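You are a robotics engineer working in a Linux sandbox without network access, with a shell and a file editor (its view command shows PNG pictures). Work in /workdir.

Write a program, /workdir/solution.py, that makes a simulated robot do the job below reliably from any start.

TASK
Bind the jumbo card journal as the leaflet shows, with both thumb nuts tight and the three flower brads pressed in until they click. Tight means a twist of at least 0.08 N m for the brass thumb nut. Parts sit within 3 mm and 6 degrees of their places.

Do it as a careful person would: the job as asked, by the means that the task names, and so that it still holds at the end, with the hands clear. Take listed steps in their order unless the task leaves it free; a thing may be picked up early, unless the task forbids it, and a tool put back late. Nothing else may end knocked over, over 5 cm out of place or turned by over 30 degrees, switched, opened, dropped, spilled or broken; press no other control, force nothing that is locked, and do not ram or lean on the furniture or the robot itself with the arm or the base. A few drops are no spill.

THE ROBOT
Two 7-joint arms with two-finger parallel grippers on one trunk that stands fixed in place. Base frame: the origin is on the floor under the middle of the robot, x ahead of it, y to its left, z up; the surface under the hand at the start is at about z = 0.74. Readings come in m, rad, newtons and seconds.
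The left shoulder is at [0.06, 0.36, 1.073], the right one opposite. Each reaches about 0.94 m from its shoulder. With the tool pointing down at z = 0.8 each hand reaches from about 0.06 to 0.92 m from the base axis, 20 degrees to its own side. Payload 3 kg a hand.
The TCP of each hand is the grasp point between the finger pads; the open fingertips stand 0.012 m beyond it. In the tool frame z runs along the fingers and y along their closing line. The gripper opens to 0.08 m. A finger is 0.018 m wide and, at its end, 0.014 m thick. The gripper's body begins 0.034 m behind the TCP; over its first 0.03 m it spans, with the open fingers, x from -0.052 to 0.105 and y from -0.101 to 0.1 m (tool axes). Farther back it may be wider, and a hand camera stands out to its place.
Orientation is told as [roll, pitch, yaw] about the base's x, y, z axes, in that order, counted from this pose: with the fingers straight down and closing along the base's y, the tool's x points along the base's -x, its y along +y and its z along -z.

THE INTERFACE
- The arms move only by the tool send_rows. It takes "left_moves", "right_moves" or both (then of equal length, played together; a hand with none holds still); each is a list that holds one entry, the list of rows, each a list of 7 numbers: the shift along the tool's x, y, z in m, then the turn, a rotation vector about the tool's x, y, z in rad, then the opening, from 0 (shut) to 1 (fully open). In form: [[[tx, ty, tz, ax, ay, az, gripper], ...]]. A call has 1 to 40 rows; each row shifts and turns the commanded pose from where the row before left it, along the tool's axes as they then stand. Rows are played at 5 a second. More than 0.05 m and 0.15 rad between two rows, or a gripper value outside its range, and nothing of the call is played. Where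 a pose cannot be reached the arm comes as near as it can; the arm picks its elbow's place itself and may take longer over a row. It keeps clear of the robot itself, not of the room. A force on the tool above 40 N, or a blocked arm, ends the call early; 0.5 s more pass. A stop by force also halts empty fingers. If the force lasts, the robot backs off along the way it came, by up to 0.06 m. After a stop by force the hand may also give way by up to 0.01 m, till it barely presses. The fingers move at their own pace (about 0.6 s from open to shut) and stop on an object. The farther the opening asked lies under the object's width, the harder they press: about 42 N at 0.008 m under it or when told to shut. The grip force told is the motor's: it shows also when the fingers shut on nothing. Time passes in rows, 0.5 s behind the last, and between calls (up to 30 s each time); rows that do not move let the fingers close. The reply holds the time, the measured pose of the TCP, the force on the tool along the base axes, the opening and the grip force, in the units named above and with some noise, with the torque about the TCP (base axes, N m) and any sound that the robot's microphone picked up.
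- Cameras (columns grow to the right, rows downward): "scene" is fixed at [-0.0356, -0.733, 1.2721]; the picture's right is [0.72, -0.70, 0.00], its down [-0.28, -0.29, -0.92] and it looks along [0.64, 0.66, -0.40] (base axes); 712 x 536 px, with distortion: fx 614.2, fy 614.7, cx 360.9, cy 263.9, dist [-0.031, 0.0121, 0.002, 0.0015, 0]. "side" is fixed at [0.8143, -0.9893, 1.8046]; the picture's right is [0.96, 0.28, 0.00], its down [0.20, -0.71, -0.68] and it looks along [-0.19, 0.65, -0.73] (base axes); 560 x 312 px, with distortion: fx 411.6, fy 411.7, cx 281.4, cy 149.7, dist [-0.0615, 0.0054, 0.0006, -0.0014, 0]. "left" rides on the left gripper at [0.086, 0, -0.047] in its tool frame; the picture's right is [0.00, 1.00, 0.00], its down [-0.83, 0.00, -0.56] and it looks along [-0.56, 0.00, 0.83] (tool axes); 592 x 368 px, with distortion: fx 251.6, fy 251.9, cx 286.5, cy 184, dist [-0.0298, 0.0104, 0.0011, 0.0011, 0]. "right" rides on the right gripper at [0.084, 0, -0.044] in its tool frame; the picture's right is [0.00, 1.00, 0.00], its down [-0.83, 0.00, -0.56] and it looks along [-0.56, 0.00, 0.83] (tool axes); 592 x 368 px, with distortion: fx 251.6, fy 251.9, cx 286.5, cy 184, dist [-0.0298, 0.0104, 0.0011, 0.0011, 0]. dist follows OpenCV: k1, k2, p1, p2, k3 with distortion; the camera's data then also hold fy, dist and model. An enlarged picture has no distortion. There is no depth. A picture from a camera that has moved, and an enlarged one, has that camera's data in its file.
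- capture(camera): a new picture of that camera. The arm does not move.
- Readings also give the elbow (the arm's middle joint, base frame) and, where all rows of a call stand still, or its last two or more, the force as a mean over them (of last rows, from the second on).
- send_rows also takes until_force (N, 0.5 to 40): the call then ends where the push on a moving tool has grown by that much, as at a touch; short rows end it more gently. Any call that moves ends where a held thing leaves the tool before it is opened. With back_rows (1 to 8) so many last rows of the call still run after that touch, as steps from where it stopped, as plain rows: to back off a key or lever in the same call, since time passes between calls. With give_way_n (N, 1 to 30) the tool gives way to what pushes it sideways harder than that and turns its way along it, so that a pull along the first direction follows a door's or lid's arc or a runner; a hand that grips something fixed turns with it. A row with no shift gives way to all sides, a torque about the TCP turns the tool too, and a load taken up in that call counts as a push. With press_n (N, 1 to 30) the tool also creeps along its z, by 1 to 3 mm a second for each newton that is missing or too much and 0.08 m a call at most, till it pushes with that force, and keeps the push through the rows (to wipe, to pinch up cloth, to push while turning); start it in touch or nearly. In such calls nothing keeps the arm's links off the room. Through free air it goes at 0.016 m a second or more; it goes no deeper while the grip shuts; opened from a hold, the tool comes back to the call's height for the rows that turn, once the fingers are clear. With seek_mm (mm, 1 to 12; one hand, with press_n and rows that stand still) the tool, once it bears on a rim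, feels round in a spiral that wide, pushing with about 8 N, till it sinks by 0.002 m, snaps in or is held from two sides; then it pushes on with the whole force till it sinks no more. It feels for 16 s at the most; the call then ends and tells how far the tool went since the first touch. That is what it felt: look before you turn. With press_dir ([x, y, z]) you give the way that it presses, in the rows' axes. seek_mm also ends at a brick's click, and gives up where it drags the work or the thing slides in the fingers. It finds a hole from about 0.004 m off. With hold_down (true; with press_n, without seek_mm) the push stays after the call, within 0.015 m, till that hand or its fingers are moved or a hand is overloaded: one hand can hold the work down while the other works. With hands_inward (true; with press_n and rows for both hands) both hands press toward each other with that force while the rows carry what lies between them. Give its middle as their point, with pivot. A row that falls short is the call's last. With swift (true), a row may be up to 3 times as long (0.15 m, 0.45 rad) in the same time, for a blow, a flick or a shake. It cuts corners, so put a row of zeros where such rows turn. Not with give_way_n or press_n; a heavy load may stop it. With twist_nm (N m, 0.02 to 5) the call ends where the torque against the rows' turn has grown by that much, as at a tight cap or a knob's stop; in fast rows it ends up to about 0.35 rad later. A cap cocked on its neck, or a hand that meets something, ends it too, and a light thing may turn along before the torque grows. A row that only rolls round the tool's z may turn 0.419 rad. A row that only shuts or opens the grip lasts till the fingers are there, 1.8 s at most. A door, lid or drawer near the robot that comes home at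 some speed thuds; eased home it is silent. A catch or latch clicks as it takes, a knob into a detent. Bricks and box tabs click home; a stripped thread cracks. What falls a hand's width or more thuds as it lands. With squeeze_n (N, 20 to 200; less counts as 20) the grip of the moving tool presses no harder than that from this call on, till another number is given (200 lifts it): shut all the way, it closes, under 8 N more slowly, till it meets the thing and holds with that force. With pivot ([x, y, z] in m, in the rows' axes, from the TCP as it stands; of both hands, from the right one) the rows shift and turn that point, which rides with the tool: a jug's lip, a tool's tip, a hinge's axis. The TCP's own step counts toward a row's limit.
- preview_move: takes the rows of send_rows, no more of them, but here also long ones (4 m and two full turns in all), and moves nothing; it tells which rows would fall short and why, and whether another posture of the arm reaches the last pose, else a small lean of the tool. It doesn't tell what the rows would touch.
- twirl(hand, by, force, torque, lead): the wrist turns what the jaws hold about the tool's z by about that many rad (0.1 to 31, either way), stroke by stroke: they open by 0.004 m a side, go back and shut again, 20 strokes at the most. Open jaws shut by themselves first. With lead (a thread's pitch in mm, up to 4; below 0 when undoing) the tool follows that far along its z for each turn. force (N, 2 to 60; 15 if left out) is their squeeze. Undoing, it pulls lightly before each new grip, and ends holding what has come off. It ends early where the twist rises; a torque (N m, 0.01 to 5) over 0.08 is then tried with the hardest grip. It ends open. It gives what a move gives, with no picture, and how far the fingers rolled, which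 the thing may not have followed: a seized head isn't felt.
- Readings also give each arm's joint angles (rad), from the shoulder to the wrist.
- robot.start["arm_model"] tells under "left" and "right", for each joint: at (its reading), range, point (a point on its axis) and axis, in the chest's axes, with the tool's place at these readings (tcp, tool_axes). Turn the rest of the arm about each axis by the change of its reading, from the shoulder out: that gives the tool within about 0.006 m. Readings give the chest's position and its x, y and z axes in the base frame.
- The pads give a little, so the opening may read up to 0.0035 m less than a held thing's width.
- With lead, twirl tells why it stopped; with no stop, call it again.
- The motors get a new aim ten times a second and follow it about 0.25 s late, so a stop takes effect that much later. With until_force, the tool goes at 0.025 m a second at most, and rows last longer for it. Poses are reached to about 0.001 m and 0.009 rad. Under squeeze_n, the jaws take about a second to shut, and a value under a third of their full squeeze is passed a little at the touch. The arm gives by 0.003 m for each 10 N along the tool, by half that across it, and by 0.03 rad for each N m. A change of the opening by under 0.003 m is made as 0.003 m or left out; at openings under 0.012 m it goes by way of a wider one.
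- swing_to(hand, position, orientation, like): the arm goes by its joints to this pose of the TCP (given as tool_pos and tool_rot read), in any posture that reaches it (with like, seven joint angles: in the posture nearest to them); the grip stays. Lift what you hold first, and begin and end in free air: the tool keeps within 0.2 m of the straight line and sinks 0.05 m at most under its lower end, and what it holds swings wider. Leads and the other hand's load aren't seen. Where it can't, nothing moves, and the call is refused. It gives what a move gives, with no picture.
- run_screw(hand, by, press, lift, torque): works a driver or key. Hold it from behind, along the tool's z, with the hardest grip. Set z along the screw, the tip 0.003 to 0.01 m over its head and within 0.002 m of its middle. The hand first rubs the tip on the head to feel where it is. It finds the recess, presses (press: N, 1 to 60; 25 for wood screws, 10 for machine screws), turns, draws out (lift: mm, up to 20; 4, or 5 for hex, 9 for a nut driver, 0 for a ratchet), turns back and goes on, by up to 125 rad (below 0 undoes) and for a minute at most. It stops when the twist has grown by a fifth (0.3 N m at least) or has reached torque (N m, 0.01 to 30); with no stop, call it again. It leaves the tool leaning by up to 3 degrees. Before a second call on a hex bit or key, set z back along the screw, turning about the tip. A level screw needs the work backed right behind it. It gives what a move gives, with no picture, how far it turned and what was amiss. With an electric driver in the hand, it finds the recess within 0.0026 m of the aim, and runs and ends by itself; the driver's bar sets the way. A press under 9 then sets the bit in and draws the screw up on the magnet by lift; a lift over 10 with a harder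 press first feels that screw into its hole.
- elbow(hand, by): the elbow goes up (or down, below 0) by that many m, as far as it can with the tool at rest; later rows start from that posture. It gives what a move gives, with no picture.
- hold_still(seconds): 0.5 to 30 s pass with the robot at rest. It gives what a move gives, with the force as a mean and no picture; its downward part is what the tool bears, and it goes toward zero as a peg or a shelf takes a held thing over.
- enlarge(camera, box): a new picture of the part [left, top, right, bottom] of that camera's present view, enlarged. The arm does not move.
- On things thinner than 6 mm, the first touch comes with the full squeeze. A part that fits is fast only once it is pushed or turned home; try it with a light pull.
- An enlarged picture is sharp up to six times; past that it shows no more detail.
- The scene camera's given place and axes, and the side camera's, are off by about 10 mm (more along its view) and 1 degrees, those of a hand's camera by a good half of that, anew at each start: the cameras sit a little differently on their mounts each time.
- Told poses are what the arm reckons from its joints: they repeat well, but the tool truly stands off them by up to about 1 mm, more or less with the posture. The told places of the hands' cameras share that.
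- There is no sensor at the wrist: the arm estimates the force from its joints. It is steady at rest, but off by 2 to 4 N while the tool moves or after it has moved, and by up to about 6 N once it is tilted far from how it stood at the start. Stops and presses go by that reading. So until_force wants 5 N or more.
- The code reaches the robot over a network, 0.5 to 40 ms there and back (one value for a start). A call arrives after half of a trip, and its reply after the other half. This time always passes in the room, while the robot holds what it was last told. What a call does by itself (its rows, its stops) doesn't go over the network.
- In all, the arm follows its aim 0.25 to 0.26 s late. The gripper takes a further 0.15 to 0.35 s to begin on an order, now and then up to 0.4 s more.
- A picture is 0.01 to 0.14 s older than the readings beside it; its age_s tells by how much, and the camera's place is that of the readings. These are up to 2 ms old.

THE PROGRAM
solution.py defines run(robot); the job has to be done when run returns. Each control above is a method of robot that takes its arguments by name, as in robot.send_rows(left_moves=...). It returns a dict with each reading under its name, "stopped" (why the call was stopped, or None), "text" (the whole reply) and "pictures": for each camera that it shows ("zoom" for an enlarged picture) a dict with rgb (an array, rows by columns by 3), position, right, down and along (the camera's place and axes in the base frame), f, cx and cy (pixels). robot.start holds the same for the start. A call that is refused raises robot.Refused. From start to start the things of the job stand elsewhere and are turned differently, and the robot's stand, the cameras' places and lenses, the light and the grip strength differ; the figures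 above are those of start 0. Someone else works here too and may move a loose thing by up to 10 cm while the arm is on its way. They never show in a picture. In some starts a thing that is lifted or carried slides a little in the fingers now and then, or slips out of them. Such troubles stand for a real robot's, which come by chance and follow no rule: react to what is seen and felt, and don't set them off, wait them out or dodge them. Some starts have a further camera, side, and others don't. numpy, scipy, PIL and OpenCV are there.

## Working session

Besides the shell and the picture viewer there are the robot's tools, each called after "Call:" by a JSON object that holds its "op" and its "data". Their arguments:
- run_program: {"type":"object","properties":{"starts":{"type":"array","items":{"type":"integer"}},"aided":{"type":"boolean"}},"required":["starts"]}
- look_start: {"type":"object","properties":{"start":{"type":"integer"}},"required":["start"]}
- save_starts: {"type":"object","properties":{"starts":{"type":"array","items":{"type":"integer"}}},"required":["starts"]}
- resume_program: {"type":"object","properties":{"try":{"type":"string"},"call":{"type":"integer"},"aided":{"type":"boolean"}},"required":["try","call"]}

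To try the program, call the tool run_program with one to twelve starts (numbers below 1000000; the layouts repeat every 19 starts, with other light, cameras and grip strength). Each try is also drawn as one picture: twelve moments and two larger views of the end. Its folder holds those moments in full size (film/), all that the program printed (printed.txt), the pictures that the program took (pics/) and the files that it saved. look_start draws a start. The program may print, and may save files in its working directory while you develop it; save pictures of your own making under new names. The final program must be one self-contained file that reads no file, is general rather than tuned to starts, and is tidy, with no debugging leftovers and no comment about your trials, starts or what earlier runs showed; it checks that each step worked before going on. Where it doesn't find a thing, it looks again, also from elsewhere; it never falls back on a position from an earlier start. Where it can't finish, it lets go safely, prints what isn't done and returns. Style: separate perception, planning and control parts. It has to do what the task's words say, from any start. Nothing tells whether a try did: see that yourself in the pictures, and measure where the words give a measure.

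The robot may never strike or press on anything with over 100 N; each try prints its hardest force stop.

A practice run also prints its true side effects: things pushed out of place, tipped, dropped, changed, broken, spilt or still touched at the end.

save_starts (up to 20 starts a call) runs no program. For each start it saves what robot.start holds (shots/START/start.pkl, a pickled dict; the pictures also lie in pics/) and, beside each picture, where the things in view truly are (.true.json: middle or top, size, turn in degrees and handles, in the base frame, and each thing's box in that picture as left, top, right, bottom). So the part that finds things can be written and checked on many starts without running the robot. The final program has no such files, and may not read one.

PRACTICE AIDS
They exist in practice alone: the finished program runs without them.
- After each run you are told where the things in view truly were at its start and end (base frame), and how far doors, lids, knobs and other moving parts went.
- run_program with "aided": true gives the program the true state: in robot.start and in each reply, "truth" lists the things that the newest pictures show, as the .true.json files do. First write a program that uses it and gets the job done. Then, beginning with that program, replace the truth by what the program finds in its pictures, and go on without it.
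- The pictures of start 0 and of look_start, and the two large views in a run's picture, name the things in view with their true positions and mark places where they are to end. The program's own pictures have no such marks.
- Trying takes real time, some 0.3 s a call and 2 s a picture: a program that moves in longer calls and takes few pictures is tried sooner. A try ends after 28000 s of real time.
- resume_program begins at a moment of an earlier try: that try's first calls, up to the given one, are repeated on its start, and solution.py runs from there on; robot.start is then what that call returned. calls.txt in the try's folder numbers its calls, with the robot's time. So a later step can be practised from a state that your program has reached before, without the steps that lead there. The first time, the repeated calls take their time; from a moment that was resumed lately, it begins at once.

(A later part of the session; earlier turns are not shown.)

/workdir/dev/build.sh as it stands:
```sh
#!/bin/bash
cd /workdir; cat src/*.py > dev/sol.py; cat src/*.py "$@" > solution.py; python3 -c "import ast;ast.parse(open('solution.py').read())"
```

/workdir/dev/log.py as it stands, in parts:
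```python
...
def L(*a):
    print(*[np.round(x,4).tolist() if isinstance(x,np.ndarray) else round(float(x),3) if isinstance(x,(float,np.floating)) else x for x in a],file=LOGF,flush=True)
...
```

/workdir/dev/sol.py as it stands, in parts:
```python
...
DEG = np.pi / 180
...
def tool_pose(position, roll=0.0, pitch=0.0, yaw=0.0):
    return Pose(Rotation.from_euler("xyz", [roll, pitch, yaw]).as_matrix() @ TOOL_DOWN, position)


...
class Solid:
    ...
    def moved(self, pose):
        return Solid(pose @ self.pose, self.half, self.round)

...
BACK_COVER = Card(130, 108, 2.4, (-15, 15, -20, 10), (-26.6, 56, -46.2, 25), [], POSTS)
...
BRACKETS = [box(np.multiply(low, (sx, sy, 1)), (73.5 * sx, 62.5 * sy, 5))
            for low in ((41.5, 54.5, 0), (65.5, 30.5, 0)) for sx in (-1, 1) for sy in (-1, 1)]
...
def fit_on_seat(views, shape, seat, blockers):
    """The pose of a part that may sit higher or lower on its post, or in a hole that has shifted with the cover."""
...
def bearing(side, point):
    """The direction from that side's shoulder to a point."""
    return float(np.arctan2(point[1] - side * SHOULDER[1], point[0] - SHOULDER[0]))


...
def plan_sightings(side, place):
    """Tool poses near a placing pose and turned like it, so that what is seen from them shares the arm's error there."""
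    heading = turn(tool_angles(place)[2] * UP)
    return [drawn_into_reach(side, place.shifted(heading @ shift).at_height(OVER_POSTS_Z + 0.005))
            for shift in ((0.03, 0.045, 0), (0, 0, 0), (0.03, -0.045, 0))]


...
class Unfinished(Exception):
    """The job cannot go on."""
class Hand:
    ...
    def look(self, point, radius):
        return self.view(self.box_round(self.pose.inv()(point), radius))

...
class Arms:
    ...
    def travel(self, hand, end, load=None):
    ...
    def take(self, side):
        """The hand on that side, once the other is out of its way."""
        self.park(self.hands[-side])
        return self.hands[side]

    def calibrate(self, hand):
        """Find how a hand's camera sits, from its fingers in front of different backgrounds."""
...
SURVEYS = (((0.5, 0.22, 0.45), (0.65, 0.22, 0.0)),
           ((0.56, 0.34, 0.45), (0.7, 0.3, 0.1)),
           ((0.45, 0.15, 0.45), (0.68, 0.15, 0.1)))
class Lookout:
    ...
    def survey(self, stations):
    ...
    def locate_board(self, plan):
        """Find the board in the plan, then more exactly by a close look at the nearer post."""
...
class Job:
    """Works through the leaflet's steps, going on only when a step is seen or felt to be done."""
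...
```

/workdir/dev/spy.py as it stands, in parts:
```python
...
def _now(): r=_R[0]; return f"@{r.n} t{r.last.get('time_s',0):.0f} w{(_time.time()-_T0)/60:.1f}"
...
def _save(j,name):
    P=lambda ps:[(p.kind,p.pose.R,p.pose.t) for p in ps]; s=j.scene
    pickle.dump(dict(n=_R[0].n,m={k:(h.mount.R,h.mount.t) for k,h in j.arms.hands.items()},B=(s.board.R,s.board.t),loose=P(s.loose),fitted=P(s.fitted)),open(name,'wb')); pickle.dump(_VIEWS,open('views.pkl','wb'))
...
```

```bash
cd /workdir; cat src/15_kit.py src/20_views.py; cat dev/rv.py dev/spy.py
```

```text
# ----------------------------------------------------------------------------
# Models of the hand and of the kit (sizes in millimetres)
# ----------------------------------------------------------------------------

def finger_solids(gap):
    segments = (((-9, 0, -6), (9, 14.5, 12)), ((-10, 8, -14), (10, 21, -6)), ((-10.5, 11, -36), (10.5, 27, -14)))
    return [box(*(np.array(segment) + (0, gap / MM / 2, 0)) * (1, side, 1)) for segment in segments for side in (-1, 1)]


@lru_cache(maxsize=None)
def finger_points(gap):
    """Points on the fingers, close together round the tips."""
    rim = np.vstack([np.linspace(a, b, int(np.linalg.norm((b - a)[::2]) / (2.5 * MM)) + 1, endpoint=False)
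                     for a, b in zip(PAD_OUTLINE[1:14], PAD_OUTLINE[2:15])]) * (1, 0, 1)
    tips = [(rim + (0, gap / 2 + depth * MM, 0)) * (1, side, 1) for depth in (0, 5, 10, 14.5) for side in (-1, 1)]
    return np.vstack(tips + [solid.surface(8 * MM) for solid in finger_solids(gap)[2:]])


PALM_POINTS = np.vstack([box(low, high).surface(spacing * MM) for low, high, spacing in (
    ((-20, -100, -34), (20, 100, -34), 8), ((-31, -102, -110), (31, 102, -50), 30), ((-52, -16, -80), (-30, 16, -46), 12),
    ((40, -30, -49), (96, 30, -49), 10), ((100, -30, -90), (112, 30, -70), 15), ((-50, -50, -250), (50, 50, -130), 50))])


class Round:
    """A turned part. Its z points up once it is fitted; its origin is the middle of the first drum, the one to grip."""

    def __init__(self, drums, rings, brass):
        self.solids = [drum(*sizes) for sizes in drums]
        self.rings = np.vstack([circle_edge((0, 0, z * MM), radius * MM, int(12 + 3 * radius)) for radius, z in rings])
        self.reversible = len(drums) == 1
        self.handle = self.solids[0]
        self.radius, _, self.half_height = self.handle.half
        self.foot = -min(low for _, low, _ in drums) * MM
        self.points = np.vstack([solid.surface(4 * MM) for solid in self.solids])
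        self.skin = self.handle.surface(2.6 * MM)
        self.brass = np.full(len(self.skin), brass)

    def jaw_lines(self, pose, along):
        """Lines (direction, middle, width) along which the jaws can close; along is a level direction to include."""
        level = unit(np.cross(UP if abs(pose.axis[2]) < np.cos(4 * DEG) else along, pose.axis))
        return [(turn(pose.axis * spin) @ level, pose.t, 2 * self.radius) for spin in np.arange(0, 360, 15) * DEG]

    def silhouette(self, eye):
        return [flank_edge(solid, eye, int(1.6 * solid.half[2] / MM)) for solid in self.solids]

    def outline(self, eye):
        outline = np.vstack([self.rings] + self.silhouette(eye))
        return outline[in_sight(self.solids, eye, outline[:, :3])]


class Brad(Round):
    """A brass head with a rounded upper edge and a flower on top, on a pin."""

    def __init__(self):
        super().__init__([(7.95, -3, 3), (1.46, -9, -3)], [(7.95, -3), (6.77, 4.2)], True)
        self.brass = (self.skin[:, 2] < self.half_height) | (np.hypot(*self.skin.T[:2]) > 7 * MM)

    def silhouette(self, eye):
        edge = circle_edge((0, 0, self.half_height), 6.75 * MM, 36)
        outward, sight = unit(edge[:, :3] * (1, 1, 0)), eye - edge[:, :3]
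        slope = np.arctan(-(outward * sight).sum(1) / sight[:, 2])
        edge[:, :3] += 1.2 * MM * (np.cos(slope)[:, None] * outward + np.sin(slope)[:, None] * UP)
        return super().silhouette(eye) + [edge[slope > 0]]


class Card:
    """A page or a cover. Its origin is the middle of its upper face, its y points to the spine."""

    reversible = False

    def __init__(self, length, width, thickness, block, panel, holes, posts=()):
        x, y = length / 2, width / 2
        self.foot = thickness * MM
        self.sheet = box((-x, -y, -thickness), (x, y, 0))
        self.handle = box((block[0], block[2], 0), (block[1], block[3], 8.4))
        self.posts = [drum(2.45, 0, POST_HEIGHT / MM - 1.8, *post[:2] / MM) for post in posts]
        self.solids = [self.sheet, self.handle] + self.posts
        self.marks = np.vstack([rectangle_edge(-x, x, -y, y, 0, 16), rectangle_edge(*panel, 0, 14),
                                rectangle_edge(*block, 8.4, 7)]
                               + [circle_edge(centre, radius * MM, 16) for centre, radius in holes])
        self.points = np.vstack([self.sheet.surface(10 * MM), self.handle.surface(10 * MM)])

    def jaw_lines(self, pose, _along):
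        """Lines across the block; jaws that close off its middle slide the card along."""
        offsets = MM * np.array([(0, 0), (0, -10), (0, 10), (-16, 0), (16, 0)])
        return [(sign * pose.R[:, k], pose(self.handle.pose.t) + pose.R[:, [k, 1 - k]] @ offset, 2 * self.handle.half[k])
                for k, sign, offset in product((0, 1), (-1, 1), offsets)]

    def outline(self, eye):
        outline = np.vstack([self.marks] + [flank_edge(post, eye, 12) for post in self.posts])
        return outline[in_sight(self.solids[1:], eye, outline[:, :3])]


class Post:
    """The threaded end of a binding post. Its origin is the middle of its tip."""

    solids = [drum(2.49, -11, -1.8), drum(2.38, -35, -12)]

    def outline(self, eye):
        outline = np.vstack([circle_edge((0, 0, 0), 1.5 * MM, 14), circle_edge((0, 0, -1.8 * MM), 2.49 * MM, 20)]
                            + [flank_edge(solid, eye, 12) for solid in self.solids])
        return outline[(outline[:, 2] != -1.8 * MM) | (outline[:, :2] @ eye[:2] < 0)]


class Hole:
    """The rim of a hole for a brad."""

    @staticmethod
    def outline(_eye):
        return circle_edge((0, 0, 0), 2.1 * MM, 28)


POST_HEIGHT = 63.4 * MM
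BEAD_HEIGHT = 9 * MM
THREAD_LENGTH = 8 * MM
SHOULDER_DEPTH = 12 * MM
THREAD_PITCH = 0.8 * MM
POSTS = MM * np.array([(36, 42.5, 0), (-36, 42.5, 0)])
BRAD_HOLES = MM * np.array([(-41, 13.9, 0), (-41, -11.1, 0), (-41, -36.1, 0)])

BEAD = Round([(7.47, -4.47, 4.47)], [(7.47, 4.47), (7.47, -4.47), (3.05, 4.47), (3.05, -4.47)], False)
NUT = Round([(10.2, -3.7, 3.7), (6.43, -6.85, -3.7), (9.0, 3.7, 5.3)],
            [(10.2, 3.7), (10.2, -3.7), (9.0, 5.3), (6.43, -6.85), (2.8, -6.85)], True)
BRAD, POST, HOLE = Brad(), Post(), Hole()
PAGE = Card(124, 104, 1.5, (-15, 15, -20, 10), (-48.15, 44.25, -39.7, 28.05), [(post, 3.35) for post in POSTS])
COVER = Card(130, 108, 2.4, (-15, 15, -28, 12), (-26.6, 56, -46.2, 25),
             [(post, 3.1) for post in POSTS] + [(hole, 2.1) for hole in BRAD_HOLES])
BACK_COVER = Card(130, 108, 2.4, (-15, 15, -20, 10), (-26.6, 56, -46.2, 25), [], POSTS)

# The work board has its origin in the middle of its upper face, under the jig.
BOARD_Z = TABLE_Z + 0.01
BOARD = box((-150, -370, -10), (150, 370, 0))
TABLE = box((-405, -600, -60), (390, 600, -10))
HOLDER = box((-127, -358, 0), (-103, -237, 10))
COVER_REST = [box((12, y - 5, 0), (132, y + 5, 8)) for y in (-110, -190)]
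LEAFLET = box((0, -211, -5), (150, 211, 330)).moved(Pose(turn((0, 31 * DEG, 0)), (0.173, 0, -0.006)))
BRACKETS = [box(np.multiply(low, (sx, sy, 1)), (73.5 * sx, 62.5 * sy, 5))
            for low in ((41.5, 54.5, 0), (65.5, 30.5, 0)) for sx in (-1, 1) for sy in (-1, 1)]
FIXTURES = [TABLE, BOARD, HOLDER, LEAFLET] + COVER_REST + BRACKETS

SHAPES = {"brown bead": BEAD, "white bead": BEAD, "nut": NUT, "brad": BRAD, "front cover": COVER,
          "green page": PAGE, "pink page": PAGE, "yellow page": PAGE, "blue page": PAGE}
LAYERS = (("brown bead", "green page"), ("white bead", "pink page"), ("brown bead", "yellow page"),
          ("white bead", "blue page"), ("brown bead", "front cover"))
# Hues as log(red / green) and log(blue / green), against the grey of the table.
CARD_HUES = {"green page": (-0.22, -0.45), "pink page": (0.36, 0.11), "yellow page": (0.17, -0.78),
             "blue page": (-0.22, 0.29), "front cover": (-0.6, 0.06)}


@dataclass(eq=False)
class Part:
    kind: str
    pose: Pose

    @property
    def shape(self):
        return SHAPES[self.kind]

    @property
    def solids(self):
        return [solid.moved(self.pose) for solid in self.shape.solids]


# ----------------------------------------------------------------------------
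# Perception: pictures and model fitting
# ----------------------------------------------------------------------------

def nominal_mount():
    sin, cos = np.sin(CAMERA_TILT), np.cos(CAMERA_TILT)
    return Pose(np.array([[0, 1, 0], [-cos, 0, -sin], [-sin, 0, cos]]).T, CAMERA_PLACE)


class View:
    """An undistorted picture from a hand camera, with the poses of the tool and of the camera."""

    def __init__(self, picture, tool, mount, gap):
        self.rgb = np.ascontiguousarray(picture["rgb"][..., :3])
        self.smooth = cv2.GaussianBlur(self.rgb.astype(np.float32), (0, 0), 0.9)
        self.f = float(picture["f"])
        self.centre = np.array([picture["cx"], picture["cy"]], float)
        self.tool, self.camera = tool, tool @ mount
        self.fingers = [solid.moved(tool) for solid in finger_solids(gap)]

    @property
    def eye(self):
        return self.camera.t

    def project(self, points):
        q = (np.asarray(points, float) - self.eye) @ self.camera.R
        return self.centre + self.f * q[..., :2] / np.maximum(q[..., 2:], 1e-3)

    def rays(self, pixels):
        x = (np.asarray(pixels, float) - self.centre) / self.f
        return unit(np.concatenate([x, np.ones_like(x[..., :1])], -1) @ self.camera.R.T)

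    def scale_at(self, point):
        """Pixels per metre at that point."""
        return self.f / max((point - self.eye) @ self.camera.axis, 1e-3)

    def in_frame(self, pixels, margin=2):
        size = np.array(self.rgb.shape[1::-1])
        return np.all((pixels >= margin) & (pixels <= size - 1 - margin), axis=-1)

    def shows(self, points, margin=2):
        """Whether each point is in the picture and not behind a finger."""
        return self.in_frame(self.project(points), margin) & in_sight(self.fingers, self.eye, points, 0.3 * MM)

    def sample(self, pixels, method=cv2.INTER_LINEAR):
        pixels = np.asarray(pixels, np.float32)
        table = pixels if pixels.ndim == 3 else pixels.reshape(1, -1, 2)
        colours = cv2.remap(self.smooth, table, None, method, borderMode=cv2.BORDER_REPLICATE)
        return colours.reshape(pixels.shape[:-1] + (3,))

    def colours(self, points):
        return self.sample(self.project(points))

    def project_outline(self, outline):
        """Pixels of an outline's points and the normals of its edges in the picture."""
        pixels = self.project(outline[:, :3])
        along = unit(self.project(outline[:, :3] + 1e-4 * outline[:, 3:6]) - pixels)
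        return pixels, np.column_stack([along[:, 1], -along[:, 0]])


def find_edges(view, pixels, normals, reach):
    """Offset along each normal of the best colour edge within reach (pixels), and its contrast."""
    step = 0.5 if reach < 8 else 1.0
    steps = np.arange(-np.ceil(reach) - 2, np.ceil(reach) + 2.01, step)
    colours = view.sample(pixels[:, None] + steps[:, None] * normals[:, None], cv2.INTER_CUBIC)
    profile = np.sqrt(np.maximum(colours, 0) + 30)
    span = int(round(1 / step))
    slope = np.linalg.norm(profile[:, 2 * span:] - profile[:, :-2 * span], axis=-1)
    steps = steps[span + 1:-span - 1]
    before, here, after = slope[:, :-2], slope[:, 1:-1], slope[:, 2:]
    merit = np.where((here >= before) & (here >= after), np.sqrt(here) * (1 - 0.45 * (steps / (reach + 1)) ** 2), 0)
    rows, best = np.arange(len(pixels)), merit.argmax(1)
    b, h, a = before[rows, best], here[rows, best], after[rows, best]
    offset = steps[best] + step * np.clip(0.5 * (b - a) / np.minimum(b - 2 * h + a, -1e-6), -1, 1)
    return offset, np.where(merit[rows, best] > 0, h, 0)


def visible_outline(view, shape, pose, blockers=()):
    """The part of a shape's outline, in the base frame, that the view should show."""
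    outline = placed_outline(pose, shape.outline(pose.inv()(view.eye)))
    return outline[view.shows(outline[:, :3], 4) & in_sight(blockers, view.eye, outline[:, :3], -0.7 * MM)]


Fit = namedtuple("Fit", "pose support count")
GOOD_SUPPORT = 0.7


def refine(views, shape, pose, reach, spread, blockers=(), slack=0.25 * MM):
    """Move a shape until its outline lies on the edges in the views.

    reach is how far from the outline edges are sought at first. spread tells how far the pose is expected to shift
    along and to turn about the base axes, slack how far each view may be off by itself.
    The result's support is the share of the outline that ends on an edge.
    """
    stiffness = np.diag(1 / np.r_[spread, np.full(2 * len(views), slack + 1e-6)] ** 2)
    moved = np.zeros(len(stiffness))
    hits = count = 0
    for reach in np.r_[reach, np.geomspace(reach, 0.25 * MM, 6), 0.25 * MM]:
        normal_matrix, gradient = stiffness.copy(), -stiffness @ moved
        hits = count = 0
        for index, view in enumerate(views):
            outline = visible_outline(view, shape, pose, blockers)
            if len(outline) == 0:
                continue
            unknowns = np.r_[0:6, 6 + 2 * index, 7 + 2 * index]
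            pixels, normals = view.project_outline(outline)
            scale = view.scale_at(outline[:, :3].mean(0))
            reach_px = max(2.5, reach * scale)
            offset, contrast = find_edges(view, pixels + scale * moved[unknowns[6:]], normals, reach_px)
            q = (outline[:, :3] - view.eye) @ view.camera.R
            slope = np.column_stack([normals, -(normals * q[:, :2]).sum(1) / q[:, 2]]) * (view.f / q[:, 2:])
            slope = slope @ view.camera.R.T
            jacobian = np.hstack([slope, np.cross(outline[:, :3] - pose.t, slope), scale * normals])
            clear = np.clip((contrast - 0.15) / 0.35, 0, 1)
            weight = 0.3 * clear / (1 + (offset / (0.35 * reach_px)) ** 2) ** 2
            normal_matrix[np.ix_(unknowns, unknowns)] += jacobian.T @ (jacobian * weight[:, None])
            gradient[unknowns] += jacobian.T @ (weight * offset)
            hits += (clear * (np.abs(offset) < max(1.2, 0.25 * MM * scale))).sum()
            count += len(offset)
        step = np.linalg.solve(normal_matrix, gradient)
        moved += step
        pose = Pose(turn(step[3:6]) @ pose.R, pose.t + step[:3])
    return Fit(pose, hits / max(count, 1), count)


def pad_corners(side):
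    return PAD_OUTLINE * [1, side, 1] + [0, side * FULL_GAP / 2, 0]


class OpenPads:
    """The edges of the open finger pads that the hand's own camera sees."""

    @staticmethod
    def outline(_eye):
        edges = ((1, 16), (3, 10), (5, 2), (8, 3), (9, 3), (10, 6), (11, 3), (13, 9), (14, 10), (15, 10))
        return np.vstack([line_edge(corners[i], corners[(i + 1) % len(corners)], count, 0.15)
                          for corners in (pad_corners(-1), pad_corners(1)) for i, count in edges])


class PadView(View):
    """A picture of one open finger, taken as if the camera sat exactly on its mount."""

    def __init__(self, picture, side):
        super().__init__(picture, Pose(), nominal_mount(), FULL_GAP)
        self.side, self.fingers = side, []

    def pad_ray(self):
        """The ray to the middle of the dark pad, and how well its silhouette matched."""
        corners = pad_corners(self.side)
        middle = self.project(corners.mean(0))
        darkness = cv2.resize(-np.sqrt(self.smooth.max(-1)), None, fx=0.25, fy=0.25, interpolation=cv2.INTER_AREA)
        darkness = cv2.copyMakeBorder(darkness, 45, 45, 45, 45, cv2.BORDER_REPLICATE)
        found = []
        for size in (0.82, 0.9, 1.0, 1.1, 1.22):
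            shape = np.zeros((91, 91), np.float32)
            cv2.fillPoly(shape, [np.int32(16 * (45 + size * (self.project(corners) - middle) / 4))], 1, shift=4)
            _, match, _, place = cv2.minMaxLoc(cv2.matchTemplate(darkness, shape, cv2.TM_CCOEFF_NORMED))
            found.append((match, place))
        match, place = max(found)
        return self.rays(4 * np.array(place) + 1.5), match


def calibrate_mount(views):
    """The camera's true pose in the tool frame, from pictures of the hand's own open fingers."""
    lhs, rhs = np.zeros((3, 3)), np.zeros(3)
    for side in (-1, 1):
        ray, _ = max((view.pad_ray() for view in views if view.side == side), key=lambda found: found[1])
        across = np.eye(3) - np.outer(ray, ray)
        lhs += across
        rhs += across @ (CAMERA_PLACE - pad_corners(side).mean(0))

    fit = refine(views, OpenPads(), Pose(t=np.linalg.solve(lhs, rhs)), 1.6 * MM, [0.01] * 3 + [0.008] * 3, slack=0)
    return fit._replace(pose=fit.pose.inv() @ nominal_mount())


"""load views and scenes of a logged run"""
import sys,pickle,glob; sys.path.insert(0,'/workdir/dev')
from sol import *
from pic import table
from mont import mont
class Run:
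    def __init__(s,name):
        s.d=glob.glob('/workdir/runs/'+name)[0]; s.T,s.calls=table(s.d); s.V=pickle.load(open(s.d+'/views.pkl','rb'))
    def view(s,n):
        f,c,R,t,mR,mt,gap=s.V[n]; v=View(dict(rgb=cv2.imread(s.T[n])[...,::-1],f=f,cx=c[0],cy=c[1]),Pose(R,t),Pose(mR,mt),gap); v.n=n; return v
    def views(s,lo,hi): return [s.view(n) for n in sorted(s.V) if lo<=n<=hi and n in s.T]
    def scene(s,k):
        d=pickle.load(open(f'{s.d}/state_{k}.pkl','rb')); c=Scene(); c.set_board(Pose(*d['B'])); c.loose,c.fitted=([Part(k,Pose(R,t)) for k,R,t in d[q]] for q in('loose','fitted')); c.mounts={k:Pose(*m) for k,m in d['m'].items()}; return c
def draw(v,pts,col=(0,255,0),im=None):
    im=np.ascontiguousarray(v.rgb[...,::-1]) if im is None else im
    for p in v.project(np.asarray(pts)[:,:3]):
        if np.abs(p).max()<3000: cv2.circle(im,(int(p[0]*4),int(p[1]*4)),5,col,-1,cv2.LINE_AA,2)
    return im
def show(ims,cols=3,s=0.7): mont([cv2.resize(cv2.resize(i,(592,368))[::-1,::-1],None,fx=s,fy=s,interpolation=cv2.INTER_AREA) for i in ims],'/workdir/pics/m.png',cols)


# ---- development logging
_T0=_time.time(); _R=[None]; _KEEP=[]
def _now(): r=_R[0]; return f"@{r.n} t{r.last.get('time_s',0):.0f} w{(_time.time()-_T0)/60:.1f}"
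def _ang(p): return (tool_angles(p)/DEG).round().astype(int)
def _tilt(p): return round(angle_between(p.axis,UP)/DEG,1)
def _wrap(owner,name,before=None,after=None):
    f=owner[name] if isinstance(owner,dict) else getattr(owner,name)
    def g(*a,**k):
        if before: before(*a,**k)
        r=f(*a,**k)
        if after: after(r,*a,**k)
        return r
    if isinstance(owner,dict): owner[name]=g
    else: setattr(owner,name,g)
_G=globals(); _VIEWS={}
def _v(r,v,picture,tool,mount,gap): v.n=_R[0].n; _VIEWS[v.n]=(v.f,v.centre,tool.R,tool.t,mount.R,mount.t,gap)
_wrap(View,'__init__',after=_v)
def _f(fit): return f's{fit.support:.2f}/{fit.count} @{_R[0].n}'
_wrap(_G,'calibrate_mount',after=lambda r,v:L('mount',mm(r.pose.t),_f(r)))
_wrap(_G,'recognise',after=lambda r,v,c,b:L(' found',r and r.kind,(r.pose.t if r else c).round(3),r and _tilt(r.pose),'@%d'%_R[0].n))
_wrap(Plan,'find_card',after=lambda r,p,k,h:L(' card',k,r.pose.t.round(3),round(r.pose.yaw/DEG),_tilt(r.pose),_f(r)))
_wrap(_G,'fit_lying_card',after=lambda r,v,p,b,*a:L('  lying',mm(r.pose.t-p.pose.t),_tilt(r.pose),_f(r)))
_wrap(_G,'fit_below',after=lambda r,v,p,b:L('  below',mm(r.pose.t-p.pose.t),_f(r)))
_wrap(_G,'fit_in_hand',after=lambda r,v,s,h:L('  inhand',mm(r.pose.t),'d',mm(r.pose.t-h.t),(h.R@rotation_between(h,r.pose)/DEG).round(1),_f(r)))
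_wrap(_G,'fit_landmark',after=lambda r,v,s,p,b:L('  mark',mm(r.pose.t-p),_f(r)))
_wrap(_G,'fit_on_seat',after=lambda r,v,s,p,b:L('  seat',mm(r.pose.t-p.t),'z',round(r.pose.t[2]*1e3,1),_tilt(r.pose),_f(r)))
_wrap(Lookout,'survey',before=lambda s,st:L('SURVEY',_now()))
_wrap(Handling,'lower',after=lambda r,s,p:L('  lower',r,mm(s.hand.pose.t-p[-1].t),s.hand.reading('contact_force'),'gap',round(s.hand.gap*1e3,1)))
_wrap(Hand,'shut',after=lambda r,h,q:L('  shut',round(h.gap*1e3,1),mm(h.pose.t-h.aim.t)))
_wrap(Hand,'wind',after=lambda r,h,*a:L('  wind',_now(),mm(h.pose.t-h.aim.t)))
_wrap(Hand,'move',after=lambda r,h,*a,**k:k.get('until_force',0)>20 and L('  press',mm(h.pose.t-a[-1].t),h.push))
_wrap(Job,'carry_out',before=lambda j,st,t:L(' try',t.part.pose.t.round(3),_tilt(t.part.pose),'LR'[t.grasp.side<0],'final' if t.final else 'stage',_ang(t.grasp.tool),_ang(t.place),f'c{t.cost:.1f}',_now()))
def _save(j,name):
    P=lambda ps:[(p.kind,p.pose.R,p.pose.t) for p in ps]; s=j.scene
    pickle.dump(dict(n=_R[0].n,m={k:(h.mount.R,h.mount.t) for k,h in j.arms.hands.items()},B=(s.board.R,s.board.t),loose=P(s.loose),fitted=P(s.fitted)),open(name,'wb')); pickle.dump(_VIEWS,open('views.pkl','wb'))
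def _load(j,name):
    d=pickle.load(open(name,'rb')); s=j.scene; s.set_board(Pose(*d['B'])); s.loose,s.fitted=([Part(k,Pose(R,t)) for k,R,t in d[q]] for q in('loose','fitted'))
    for k,h in j.arms.hands.items(): h.mount=Pose(*d['m'][k])
def _step(j,st): n=len(j.scene.fitted); _save(j,f'state_{n}.pkl'); L('STEP',n,st.kind,_now())
_wrap(Job,'do_step',before=_step)
_H=[None]
_wrap(Hand,'send',before=lambda h,*a,**k:_H.__setitem__(0,h))
_wrap(Job,'square_up',before=lambda j:(_save(j,'state_20.pkl'),L('SQUARE',_now())))
_wrap(_G,'straighten_cover',before=lambda a,s,t:L('  straighten',mm(s.t-t.t),(s.yaw-t.yaw)/DEG,_now()))
_wrap(Likeness,'guesses',after=lambda r,l,v:L('  guesses',len(r),r and r[0].t.round(3),r and _tilt(r[0])))
def _mishap(s,*a): L('  MISHAP',*a,_now(),*([mm(h.pose.t-h.aim.t),h.reading('contact_force'),h.reading('joint angles')] if (h:=_H[0]) and ('met' in a[0] or 'arrive' in a[0] or 'stopped' in a[0]) else [])); Exception.__init__(s,*a)
Mishap.__init__=_mishap
_run=run
def run(robot):
    _R[0]=Spy(robot)
    try: _run(_R[0])
    except Exception: L('CRASH',traceback.format_exc()); print('CRASH')
    L('END',_now()); pickle.dump(_VIEWS,open('views.pkl','wb'))
```

```bash
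cd /workdir; dev/py dev/e_zoff.py; cat dev/t_clear.py; cat dev/log.py
```

```text
bead seat card nut hole
/017_start42 L [-1.5 -0.8 -1.3  nan -1. ]
019_start193 R [-0.5 -0.8 -1.  -0.6 -1. ]
/017_start43 R [-0.5 -0.8 -1.  -0.5 -0.8]
/017_start46 L [-0.5 -0.6 -0.5 -0.5 -1. ]
/017_start41 R [ 0.5  0.  -0.2 -0.1 -0. ]
/017_start39 L [nan nan nan nan nan]
/017_start56 R [-0.5 -1.  -0.8 -0.7 -0.8]
023_start226 R [0.5 0.8 0.3 0.3 0.2]
019_start197 L [0.5 nan 0.5 nan nan]
023_start227 L [0.5 0.7 0.4 nan nan]
023_start224 R [0.5 1.1 0.7 nan 0.2]
023_start223 L [0.5 1.  0.5 nan nan]
023_start229 L [nan nan nan nan nan]
023_start237 R [0.5 2.  nan 2.3 nan]
mean [-0.12  0.06 -0.07 -0.01 -0.27] sd [0.51 0.55 0.44 0.52 0.41] within [0.35 0.51 0.18 0.12 0.21]
sd of differences
[[0.   0.48 0.38 0.51 0.42]
 [0.48 0.   0.31 0.31 0.43]
 [0.38 0.31 0.   0.28 0.36]
 [0.51 0.31 0.28 0.   0.32]
 [0.42 0.43 0.36 0.32 0.  ]]


def _d(t): return t and (t.final,round(t.cost,2),'LR'[t.grasp.side<0],_ang(t.grasp.tool).tolist(),t.grasp.opening)
_wrap(Scene,'will_be_shut_in',after=lambda r,s,p:p.pose.t[0]>s.jig.t[0] and L(' shut',p.kind,p.pose.t.round(4),r))
_wrap(_G,'plan_transfer',after=lambda r,p,*a,**k:L('  plan',p.kind,p.pose.t.round(4),_d(r)))
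_wrap(Job,'clear_behind_jig',before=lambda j:_save(j,'state_-1.pkl'))
def _stop(j,st): _save(j,'state_0.pkl'); raise Unfinished('diagnostic end')
Job.do_step=_stop
import pickle,time as _time,traceback
LOGF=None
def L(*a):
    print(*[np.round(x,4).tolist() if isinstance(x,np.ndarray) else round(float(x),3) if isinstance(x,(float,np.floating)) else x for x in a],file=LOGF,flush=True)
def mm(v): return (np.asarray(v)*1e3).round(2)
class Spy:
    def __init__(s,robot):
        global LOGF
        LOGF=open('log.txt','w'); s.r=robot; s.n=0; s.seen=set(); s.tf=open('truth.txt','w'); s.last=robot.start; s.truth=robot.start.get('truth')
    def __getattr__(s,k):
        f=getattr(s.r,k)
        if k in('start','Refused'): return f
        def g(**kw):
            s.n+=1; r=f(**kw)
            if r.get('truth'):
                s.truth=r['truth']
                for e in s.truth:
                    key=(tuple(e.get('centre') or ()),e.get('tilt'),e.get('yaw'))
                    if key not in s.seen: s.seen.add(key); print(s.n,e.get('name'),*key,file=s.tf,flush=True)
            if k not in('enlarge','capture','preview_move'):
                extra={q:v for q,v in r.items() if not q.startswith(('left','right','chest','stopped in')) and q not in('text','pictures','truth','time_s','stops so far') and v}
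                if extra or k!='send_rows': L('   #',s.n,k,{q:v for q,v in kw.items() if 'moves' not in q},str(extra)[:125])
                s.last=r
            return r
        return g/workdir/dev/e_zoff.py:21: RuntimeWarning: Mean of empty slice
  rows.sort(key=lambda r:np.nanmean(r[2]))
```

```bash
cd /workdir; cat > dev/t_level.py <<'EOF'


def _bind(j):
    for h in j.arms.hands.values(): j.arms.calibrate(h)
    j.lookout.locate_board(j.lookout.survey(SURVEYS[0]))
    s=j.scene; jig=s.jig
    for side in (1,-1):
        h=j.arms.take(side)
        for yaw in (bearing(side,jig.t),bearing(side,jig.t)-side*0.9):
            for tool in plan_sightings(side,tool_pose(jig.t,yaw=yaw)):
                with suppress(Mishap):
                    j.arms.travel(h,tool)
                    L('LEVEL','LR'[side<0],round(yaw/DEG),_now())
                    fit_on_seat([h.look(jig.t,0.08)],BACK_COVER,jig,[b.moved(s.board) for b in BRACKETS])
    _save(j,'state_0.pkl'); raise Unfinished('diagnostic end')
Job.bind=_bind
EOF
dev/build.sh dev/log.py dev/spy.py dev/t_level.py
```

```text
(no output)
```

Call:
{"op": "run_program", "data": {"starts": [237,224,42,193,43,223], "aided": true}}

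```text
start 237: the program ran to its end; ended at 79 s after 119 calls; force stops 0; side effects: none; picture: runs/024_start237/film.png
truly, at the start (base frame, m): brown spacer bead middle [0.629, -0.094, 0.754], turned -76.0 degrees; brown spacer bead middle [0.56, 0.043, 0.754], turned 169.0 degrees; green fern page middle [0.593, 0.165, 0.755], turned -90.0 degrees; white spacer bead middle [0.759, 0.045, 0.754], turned 44.0 degrees; white spacer bead middle [0.384, -0.237, 0.744], turned -22.0 degrees; pink aster page middle [0.728, 0.327, 0.755], turned 83.0 degrees; brown spacer bead middle [0.691, -0.358, 0.748], turned -16.0 degrees; brown spacer bead middle [0.473, 0.047, 0.744], turned -50.0 degrees; yellow daisy page middle [0.569, 0.331, 0.755], turned -169.0 degrees; white spacer bead middle [0.623, -0.147, 0.754], turned 38.0 degrees; white spacer bead middle [0.502, 0.192, 0.747], turned -83.0 degrees; blue finch page middle [0.737, 0.165, 0.755], turned -90.0 degrees; brown spacer bead middle [0.571, -0.282, 0.754], turned -14.0 degrees; brown spacer bead middle [0.46, 0.008, 0.744], turned 54.0 degrees; front cover middle [0.737, -0.13, 0.764], turned -90.0 degrees; brass thumb nut middle [0.683, -0.238, 0.757], turned 33.0 degrees
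truly, at the end (base frame, m): brown spacer bead middle [0.629, -0.094, 0.754], turned -76.0 degrees; brown spacer bead middle [0.56, 0.043, 0.754], turned 169.0 degrees; green fern page middle [0.593, 0.165, 0.755], turned -90.0 degrees; white spacer bead middle [0.759, 0.045, 0.754], turned 44.0 degrees; white spacer bead middle [0.384, -0.237, 0.744], turned -22.0 degrees; pink aster page middle [0.728, 0.327, 0.755], turned 83.0 degrees; brown spacer bead middle [0.691, -0.358, 0.748], turned -16.0 degrees; brown spacer bead middle [0.473, 0.047, 0.744], turned -50.0 degrees; yellow daisy page middle [0.569, 0.331, 0.755], turned -169.0 degrees; white spacer bead middle [0.623, -0.147, 0.754], turned 38.0 degrees; white spacer bead middle [0.502, 0.192, 0.747], turned -83.0 degrees; blue finch page middle [0.737, 0.165, 0.755], turned -90.0 degrees; brown spacer bead middle [0.571, -0.282, 0.754], turned -14.0 degrees; brown spacer bead middle [0.46, 0.008, 0.744], turned 54.0 degrees; front cover middle [0.737, -0.13, 0.764], turned -90.0 degrees; brass thumb nut middle [0.683, -0.238, 0.757], turned 33.0 degrees
Stopped (diagnostic end). Not done: brown bead, brown bead, green page, white bead, white bead, pink page, brown bead, brown bead, yellow page, white bead, white bead, blue page, brown bead, brown bead, front cover, nut, nut, brad, brad, brad.

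start 224: the program ran to its end; ended at 78 s after 115 calls; force stops 0; side effects: none; picture: runs/024_start224/film.png
truly, at the start (base frame, m): brown spacer bead middle [0.735, -0.03, 0.754], turned -90.0 degrees; brown spacer bead middle [0.623, -0.329, 0.744], turned -43.0 degrees; green fern page middle [0.693, 0.215, 0.755], turned -90.0 degrees; white spacer bead middle [0.735, -0.114, 0.754], turned -90.0 degrees; white spacer bead middle [0.691, -0.21, 0.754], turned 22.0 degrees; pink aster page middle [0.923, 0.386, 0.754], turned -19.0 degrees; brown spacer bead middle [0.899, -0.2, 0.754], turned -48.0 degrees; brown spacer bead middle [0.579, 0.095, 0.744], turned -69.0 degrees; yellow daisy page middle [0.682, 0.407, 0.755], turned -4.0 degrees; white spacer bead middle [0.892, 0.137, 0.754], turned -101.0 degrees; white spacer bead middle [0.527, -0.002, 0.744], turned -164.0 degrees; blue finch page middle [0.837, 0.215, 0.755], turned -90.0 degrees; brown spacer bead middle [0.576, -0.02, 0.744], turned 138.0 degrees; brown spacer bead middle [0.452, -0.113, 0.744], turned 36.0 degrees; front cover middle [0.837, -0.08, 0.764], turned -90.0 degrees; brass thumb nut middle [0.846, -0.171, 0.757], turned 163.0 degrees
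truly, at the end (base frame, m): brown spacer bead middle [0.735, -0.03, 0.754], turned -90.0 degrees; brown spacer bead middle [0.623, -0.329, 0.744], turned -43.0 degrees; green fern page middle [0.693, 0.215, 0.755], turned -90.0 degrees; white spacer bead middle [0.735, -0.114, 0.754], turned -90.0 degrees; white spacer bead middle [0.691, -0.21, 0.754], turned 22.0 degrees; pink aster page middle [0.923, 0.386, 0.754], turned -19.0 degrees; brown spacer bead middle [0.899, -0.2, 0.754], turned -48.0 degrees; brown spacer bead middle [0.579, 0.095, 0.744], turned -69.0 degrees; yellow daisy page middle [0.682, 0.407, 0.755], turned -4.0 degrees; white spacer bead middle [0.892, 0.137, 0.754], turned -101.0 degrees; white spacer bead middle [0.527, -0.002, 0.744], turned -164.0 degrees; blue finch page middle [0.837, 0.215, 0.755], turned -90.0 degrees; brown spacer bead middle [0.576, -0.02, 0.744], turned 138.0 degrees; brown spacer bead middle [0.452, -0.113, 0.744], turned 36.0 degrees; front cover middle [0.837, -0.08, 0.764], turned -90.0 degrees; brass thumb nut middle [0.846, -0.171, 0.757], turned 163.0 degrees
Stopped (diagnostic end). Not done: brown bead, brown bead, green page, white bead, white bead, pink page, brown bead, brown bead, yellow page, white bead, white bead, blue page, brown bead, brown bead, front cover, nut, nut, brad, brad, brad.

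start 42: the program ran to its end; ended at 77 s after 115 calls; force stops 0; side effects: none; picture: runs/024_start42/film.png
truly, at the start (base frame, m): brown spacer bead middle [0.625, -0.087, 0.754], turned 163.0 degrees; brown spacer bead middle [0.458, -0.025, 0.744], turned 156.0 degrees; green fern page middle [0.538, 0.163, 0.755], turned -88.0 degrees; white spacer bead middle [0.779, 0.002, 0.754], turned 61.0 degrees; white spacer bead middle [0.547, 0.014, 0.754], turned 99.0 degrees; pink aster page middle [0.783, 0.358, 0.755], turned 130.0 degrees; brown spacer bead middle [0.707, -0.346, 0.754], turned 179.0 degrees; brown spacer bead middle [0.504, -0.068, 0.744], turned -57.0 degrees; yellow daisy page middle [0.524, 0.359, 0.755], turned 93.0 degrees; white spacer bead middle [0.63, -0.157, 0.754], turned -166.0 degrees; white spacer bead middle [0.499, -0.183, 0.744], turned -156.0 degrees; blue finch page middle [0.737, 0.165, 0.755], turned -90.0 degrees; brown spacer bead middle [0.531, -0.336, 0.754], turned 155.0 degrees; brown spacer bead middle [0.481, -0.273, 0.744], turned 143.0 degrees; front cover middle [0.737, -0.13, 0.764], turned -90.0 degrees; brass thumb nut middle [0.653, -0.247, 0.757], turned 89.0 degrees
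truly, at the end (base frame, m): brown spacer bead middle [0.625, -0.087, 0.754], turned 163.0 degrees; brown spacer bead middle [0.458, -0.025, 0.744], turned 156.0 degrees; green fern page middle [0.538, 0.163, 0.755], turned -88.0 degrees; white spacer bead middle [0.779, 0.002, 0.754], turned 61.0 degrees; white spacer bead middle [0.547, 0.014, 0.754], turned 99.0 degrees; pink aster page middle [0.783, 0.358, 0.755], turned 130.0 degrees; brown spacer bead middle [0.707, -0.346, 0.754], turned 179.0 degrees; brown spacer bead middle [0.504, -0.068, 0.744], turned -57.0 degrees; yellow daisy page middle [0.524, 0.359, 0.755], turned 93.0 degrees; white spacer bead middle [0.63, -0.157, 0.754], turned -166.0 degrees; white spacer bead middle [0.499, -0.183, 0.744], turned -156.0 degrees; blue finch page middle [0.737, 0.165, 0.755], turned -90.0 degrees; brown spacer bead middle [0.531, -0.336, 0.754], turned 155.0 degrees; brown spacer bead middle [0.481, -0.273, 0.744], turned 143.0 degrees; front cover middle [0.737, -0.13, 0.764], turned -90.0 degrees; brass thumb nut middle [0.653, -0.247, 0.757], turned 89.0 degrees
Stopped (diagnostic end). Not done: brown bead, brown bead, green page, white bead, white bead, pink page, brown bead, brown bead, yellow page, white bead, white bead, blue page, brown bead, brown bead, front cover, nut, nut, brad, brad, brad.

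start 193: the program ran to its end; ended at 80 s after 119 calls; force stops 0; side effects: none; picture: runs/024_start193/film.png
truly, at the start (base frame, m): brown spacer bead middle [0.681, 0.1, 0.754], turned 103.0 degrees; brown spacer bead middle [0.527, -0.1, 0.744], turned -166.0 degrees; green fern page middle [0.558, 0.155, 0.754], turned 15.0 degrees; white spacer bead middle [0.805, -0.093, 0.754], turned 94.0 degrees; white spacer bead middle [0.395, -0.337, 0.744], turned 141.0 degrees; pink aster page middle [0.873, 0.321, 0.754], turned -146.0 degrees; brown spacer bead middle [0.702, -0.334, 0.754], turned 176.0 degrees; brown spacer bead middle [0.493, -0.012, 0.744], turned -180.0 degrees; yellow daisy page middle [0.609, 0.327, 0.755], turned 26.0 degrees; white spacer bead middle [0.881, -0.083, 0.744], turned -154.0 degrees; white spacer bead middle [0.627, -0.184, 0.754], turned 85.0 degrees; blue finch page middle [0.787, 0.115, 0.755], turned -90.0 degrees; brown spacer bead middle [0.451, -0.352, 0.744], turned -21.0 degrees; brown spacer bead middle [0.424, -0.073, 0.744], turned -2.0 degrees; front cover middle [0.787, -0.18, 0.764], turned -90.0 degrees; brass thumb nut middle [0.819, -0.357, 0.757], turned -21.0 degrees
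truly, at the end (base frame, m): brown spacer bead middle [0.681, 0.1, 0.754], turned 103.0 degrees; brown spacer bead middle [0.527, -0.1, 0.744], turned -166.0 degrees; green fern page middle [0.558, 0.155, 0.754], turned 15.0 degrees; white spacer bead middle [0.805, -0.093, 0.754], turned 94.0 degrees; white spacer bead middle [0.395, -0.337, 0.744], turned 141.0 degrees; pink aster page middle [0.873, 0.321, 0.754], turned -146.0 degrees; brown spacer bead middle [0.702, -0.334, 0.754], turned 176.0 degrees; brown spacer bead middle [0.493, -0.012, 0.744], turned -180.0 degrees; yellow daisy page middle [0.609, 0.327, 0.755], turned 26.0 degrees; white spacer bead middle [0.881, -0.083, 0.744], turned -154.0 degrees; white spacer bead middle [0.627, -0.184, 0.754], turned 85.0 degrees; blue finch page middle [0.787, 0.115, 0.755], turned -90.0 degrees; brown spacer bead middle [0.451, -0.352, 0.744], turned -21.0 degrees; brown spacer bead middle [0.424, -0.073, 0.744], turned -2.0 degrees; front cover middle [0.787, -0.18, 0.764], turned -90.0 degrees; brass thumb nut middle [0.819, -0.357, 0.757], turned -21.0 degrees
Stopped (diagnostic end). Not done: brown bead, brown bead, green page, white bead, white bead, pink page, brown bead, brown bead, yellow page, white bead, white bead, blue page, brown bead, brown bead, front cover, nut, nut, brad, brad, brad.

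start 43: the program ran to its end; ended at 74 s after 112 calls; force stops 0; side effects: none; picture: runs/024_start43/film.png
truly, at the start (base frame, m): brown spacer bead middle [0.666, -0.033, 0.754], turned -76.0 degrees; brown spacer bead middle [0.658, -0.248, 0.754], turned -148.0 degrees; green fern page middle [0.643, 0.215, 0.755], turned -90.0 degrees; white spacer bead middle [0.817, 0.016, 0.754], turned -121.0 degrees; white spacer bead middle [0.585, -0.028, 0.754], turned -103.0 degrees; pink aster page middle [0.798, 0.383, 0.755], turned -131.0 degrees; brown spacer bead middle [0.693, -0.237, 0.754], turned -17.0 degrees; brown spacer bead middle [0.441, -0.064, 0.744], turned 122.0 degrees; yellow daisy page middle [0.612, 0.432, 0.755], turned -33.0 degrees; white spacer bead middle [0.853, 0.057, 0.754], turned 101.0 degrees; white spacer bead middle [0.585, -0.13, 0.754], turned -23.0 degrees; blue finch page middle [0.787, 0.215, 0.755], turned -90.0 degrees; brown spacer bead middle [0.503, -0.06, 0.744], turned -114.0 degrees; brown spacer bead middle [0.533, 0.015, 0.744], turned 126.0 degrees; front cover middle [0.787, -0.08, 0.764], turned -90.0 degrees; brass thumb nut middle [0.752, -0.264, 0.757], turned -112.0 degrees
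truly, at the end (base frame, m): brown spacer bead middle [0.666, -0.033, 0.754], turned -76.0 degrees; brown spacer bead middle [0.658, -0.248, 0.754], turned -148.0 degrees; green fern page middle [0.643, 0.215, 0.755], turned -90.0 degrees; white spacer bead middle [0.817, 0.016, 0.754], turned -121.0 degrees; white spacer bead middle [0.585, -0.028, 0.754], turned -103.0 degrees; pink aster page middle [0.798, 0.383, 0.755], turned -131.0 degrees; brown spacer bead middle [0.693, -0.237, 0.754], turned -17.0 degrees; brown spacer bead middle [0.441, -0.064, 0.744], turned 122.0 degrees; yellow daisy page middle [0.612, 0.432, 0.755], turned -33.0 degrees; white spacer bead middle [0.853, 0.057, 0.754], turned 101.0 degrees; white spacer bead middle [0.585, -0.13, 0.754], turned -23.0 degrees; blue finch page middle [0.787, 0.215, 0.755], turned -90.0 degrees; brown spacer bead middle [0.503, -0.06, 0.744], turned -114.0 degrees; brown spacer bead middle [0.533, 0.015, 0.744], turned 126.0 degrees; front cover middle [0.787, -0.08, 0.764], turned -90.0 degrees; brass thumb nut middle [0.752, -0.264, 0.757], turned -112.0 degrees
Stopped (diagnostic end). Not done: brown bead, brown bead, green page, white bead, white bead, pink page, brown bead, brown bead, yellow page, white bead, white bead, blue page, brown bead, brown bead, front cover, nut, nut, brad, brad, brad.

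start 223: the program ran to its end; ended at 78 s after 113 calls; force stops 0; side effects: none; picture: runs/024_start223/film.png
truly, at the start (base frame, m): brown spacer bead middle [0.863, -0.064, 0.754], turned 115.0 degrees; brown spacer bead middle [0.512, -0.034, 0.744], turned -78.0 degrees; green fern page middle [0.643, 0.115, 0.755], turned -90.0 degrees; white spacer bead middle [0.837, -0.012, 0.754], turned 2.0 degrees; white spacer bead middle [0.466, -0.217, 0.744], turned -148.0 degrees; pink aster page middle [0.856, 0.321, 0.755], turned -85.0 degrees; brown spacer bead middle [0.788, -0.324, 0.754], turned -173.0 degrees; brown spacer bead middle [0.61, -0.223, 0.754], turned 104.0 degrees; yellow daisy page middle [0.55, 0.289, 0.754], turned -55.0 degrees; white spacer bead middle [0.818, -0.043, 0.754], turned -176.0 degrees; white spacer bead middle [0.511, -0.087, 0.744], turned 28.0 degrees; blue finch page middle [0.787, 0.115, 0.755], turned -90.0 degrees; brown spacer bead middle [0.521, -0.175, 0.744], turned 149.0 degrees; brown spacer bead middle [0.388, -0.152, 0.744], turned 38.0 degrees; front cover middle [0.787, -0.18, 0.764], turned -90.0 degrees; brass thumb nut middle [0.695, -0.398, 0.757], turned -108.0 degrees
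truly, at the end (base frame, m): brown spacer bead middle [0.863, -0.064, 0.754], turned 115.0 degrees; brown spacer bead middle [0.512, -0.034, 0.744], turned -78.0 degrees; green fern page middle [0.643, 0.115, 0.755], turned -90.0 degrees; white spacer bead middle [0.837, -0.012, 0.754], turned 2.0 degrees; white spacer bead middle [0.466, -0.217, 0.744], turned -148.0 degrees; pink aster page middle [0.856, 0.321, 0.755], turned -85.0 degrees; brown spacer bead middle [0.788, -0.324, 0.754], turned -173.0 degrees; brown spacer bead middle [0.61, -0.223, 0.754], turned 104.0 degrees; yellow daisy page middle [0.55, 0.289, 0.754], turned -55.0 degrees; white spacer bead middle [0.818, -0.043, 0.754], turned -176.0 degrees; white spacer bead middle [0.511, -0.087, 0.744], turned 28.0 degrees; blue finch page middle [0.787, 0.115, 0.755], turned -90.0 degrees; brown spacer bead middle [0.521, -0.175, 0.744], turned 149.0 degrees; brown spacer bead middle [0.388, -0.152, 0.744], turned 38.0 degrees; front cover middle [0.787, -0.18, 0.764], turned -90.0 degrees; brass thumb nut middle [0.695, -0.398, 0.757], turned -108.0 degrees
Stopped (diagnostic end). Not done: brown bead, brown bead, green page, white bead, white bead, pink page, brown bead, brown bead, yellow page, white bead, white bead, blue page, brown bead, brown bead, front cover, nut, nut, brad, brad, brad.
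```

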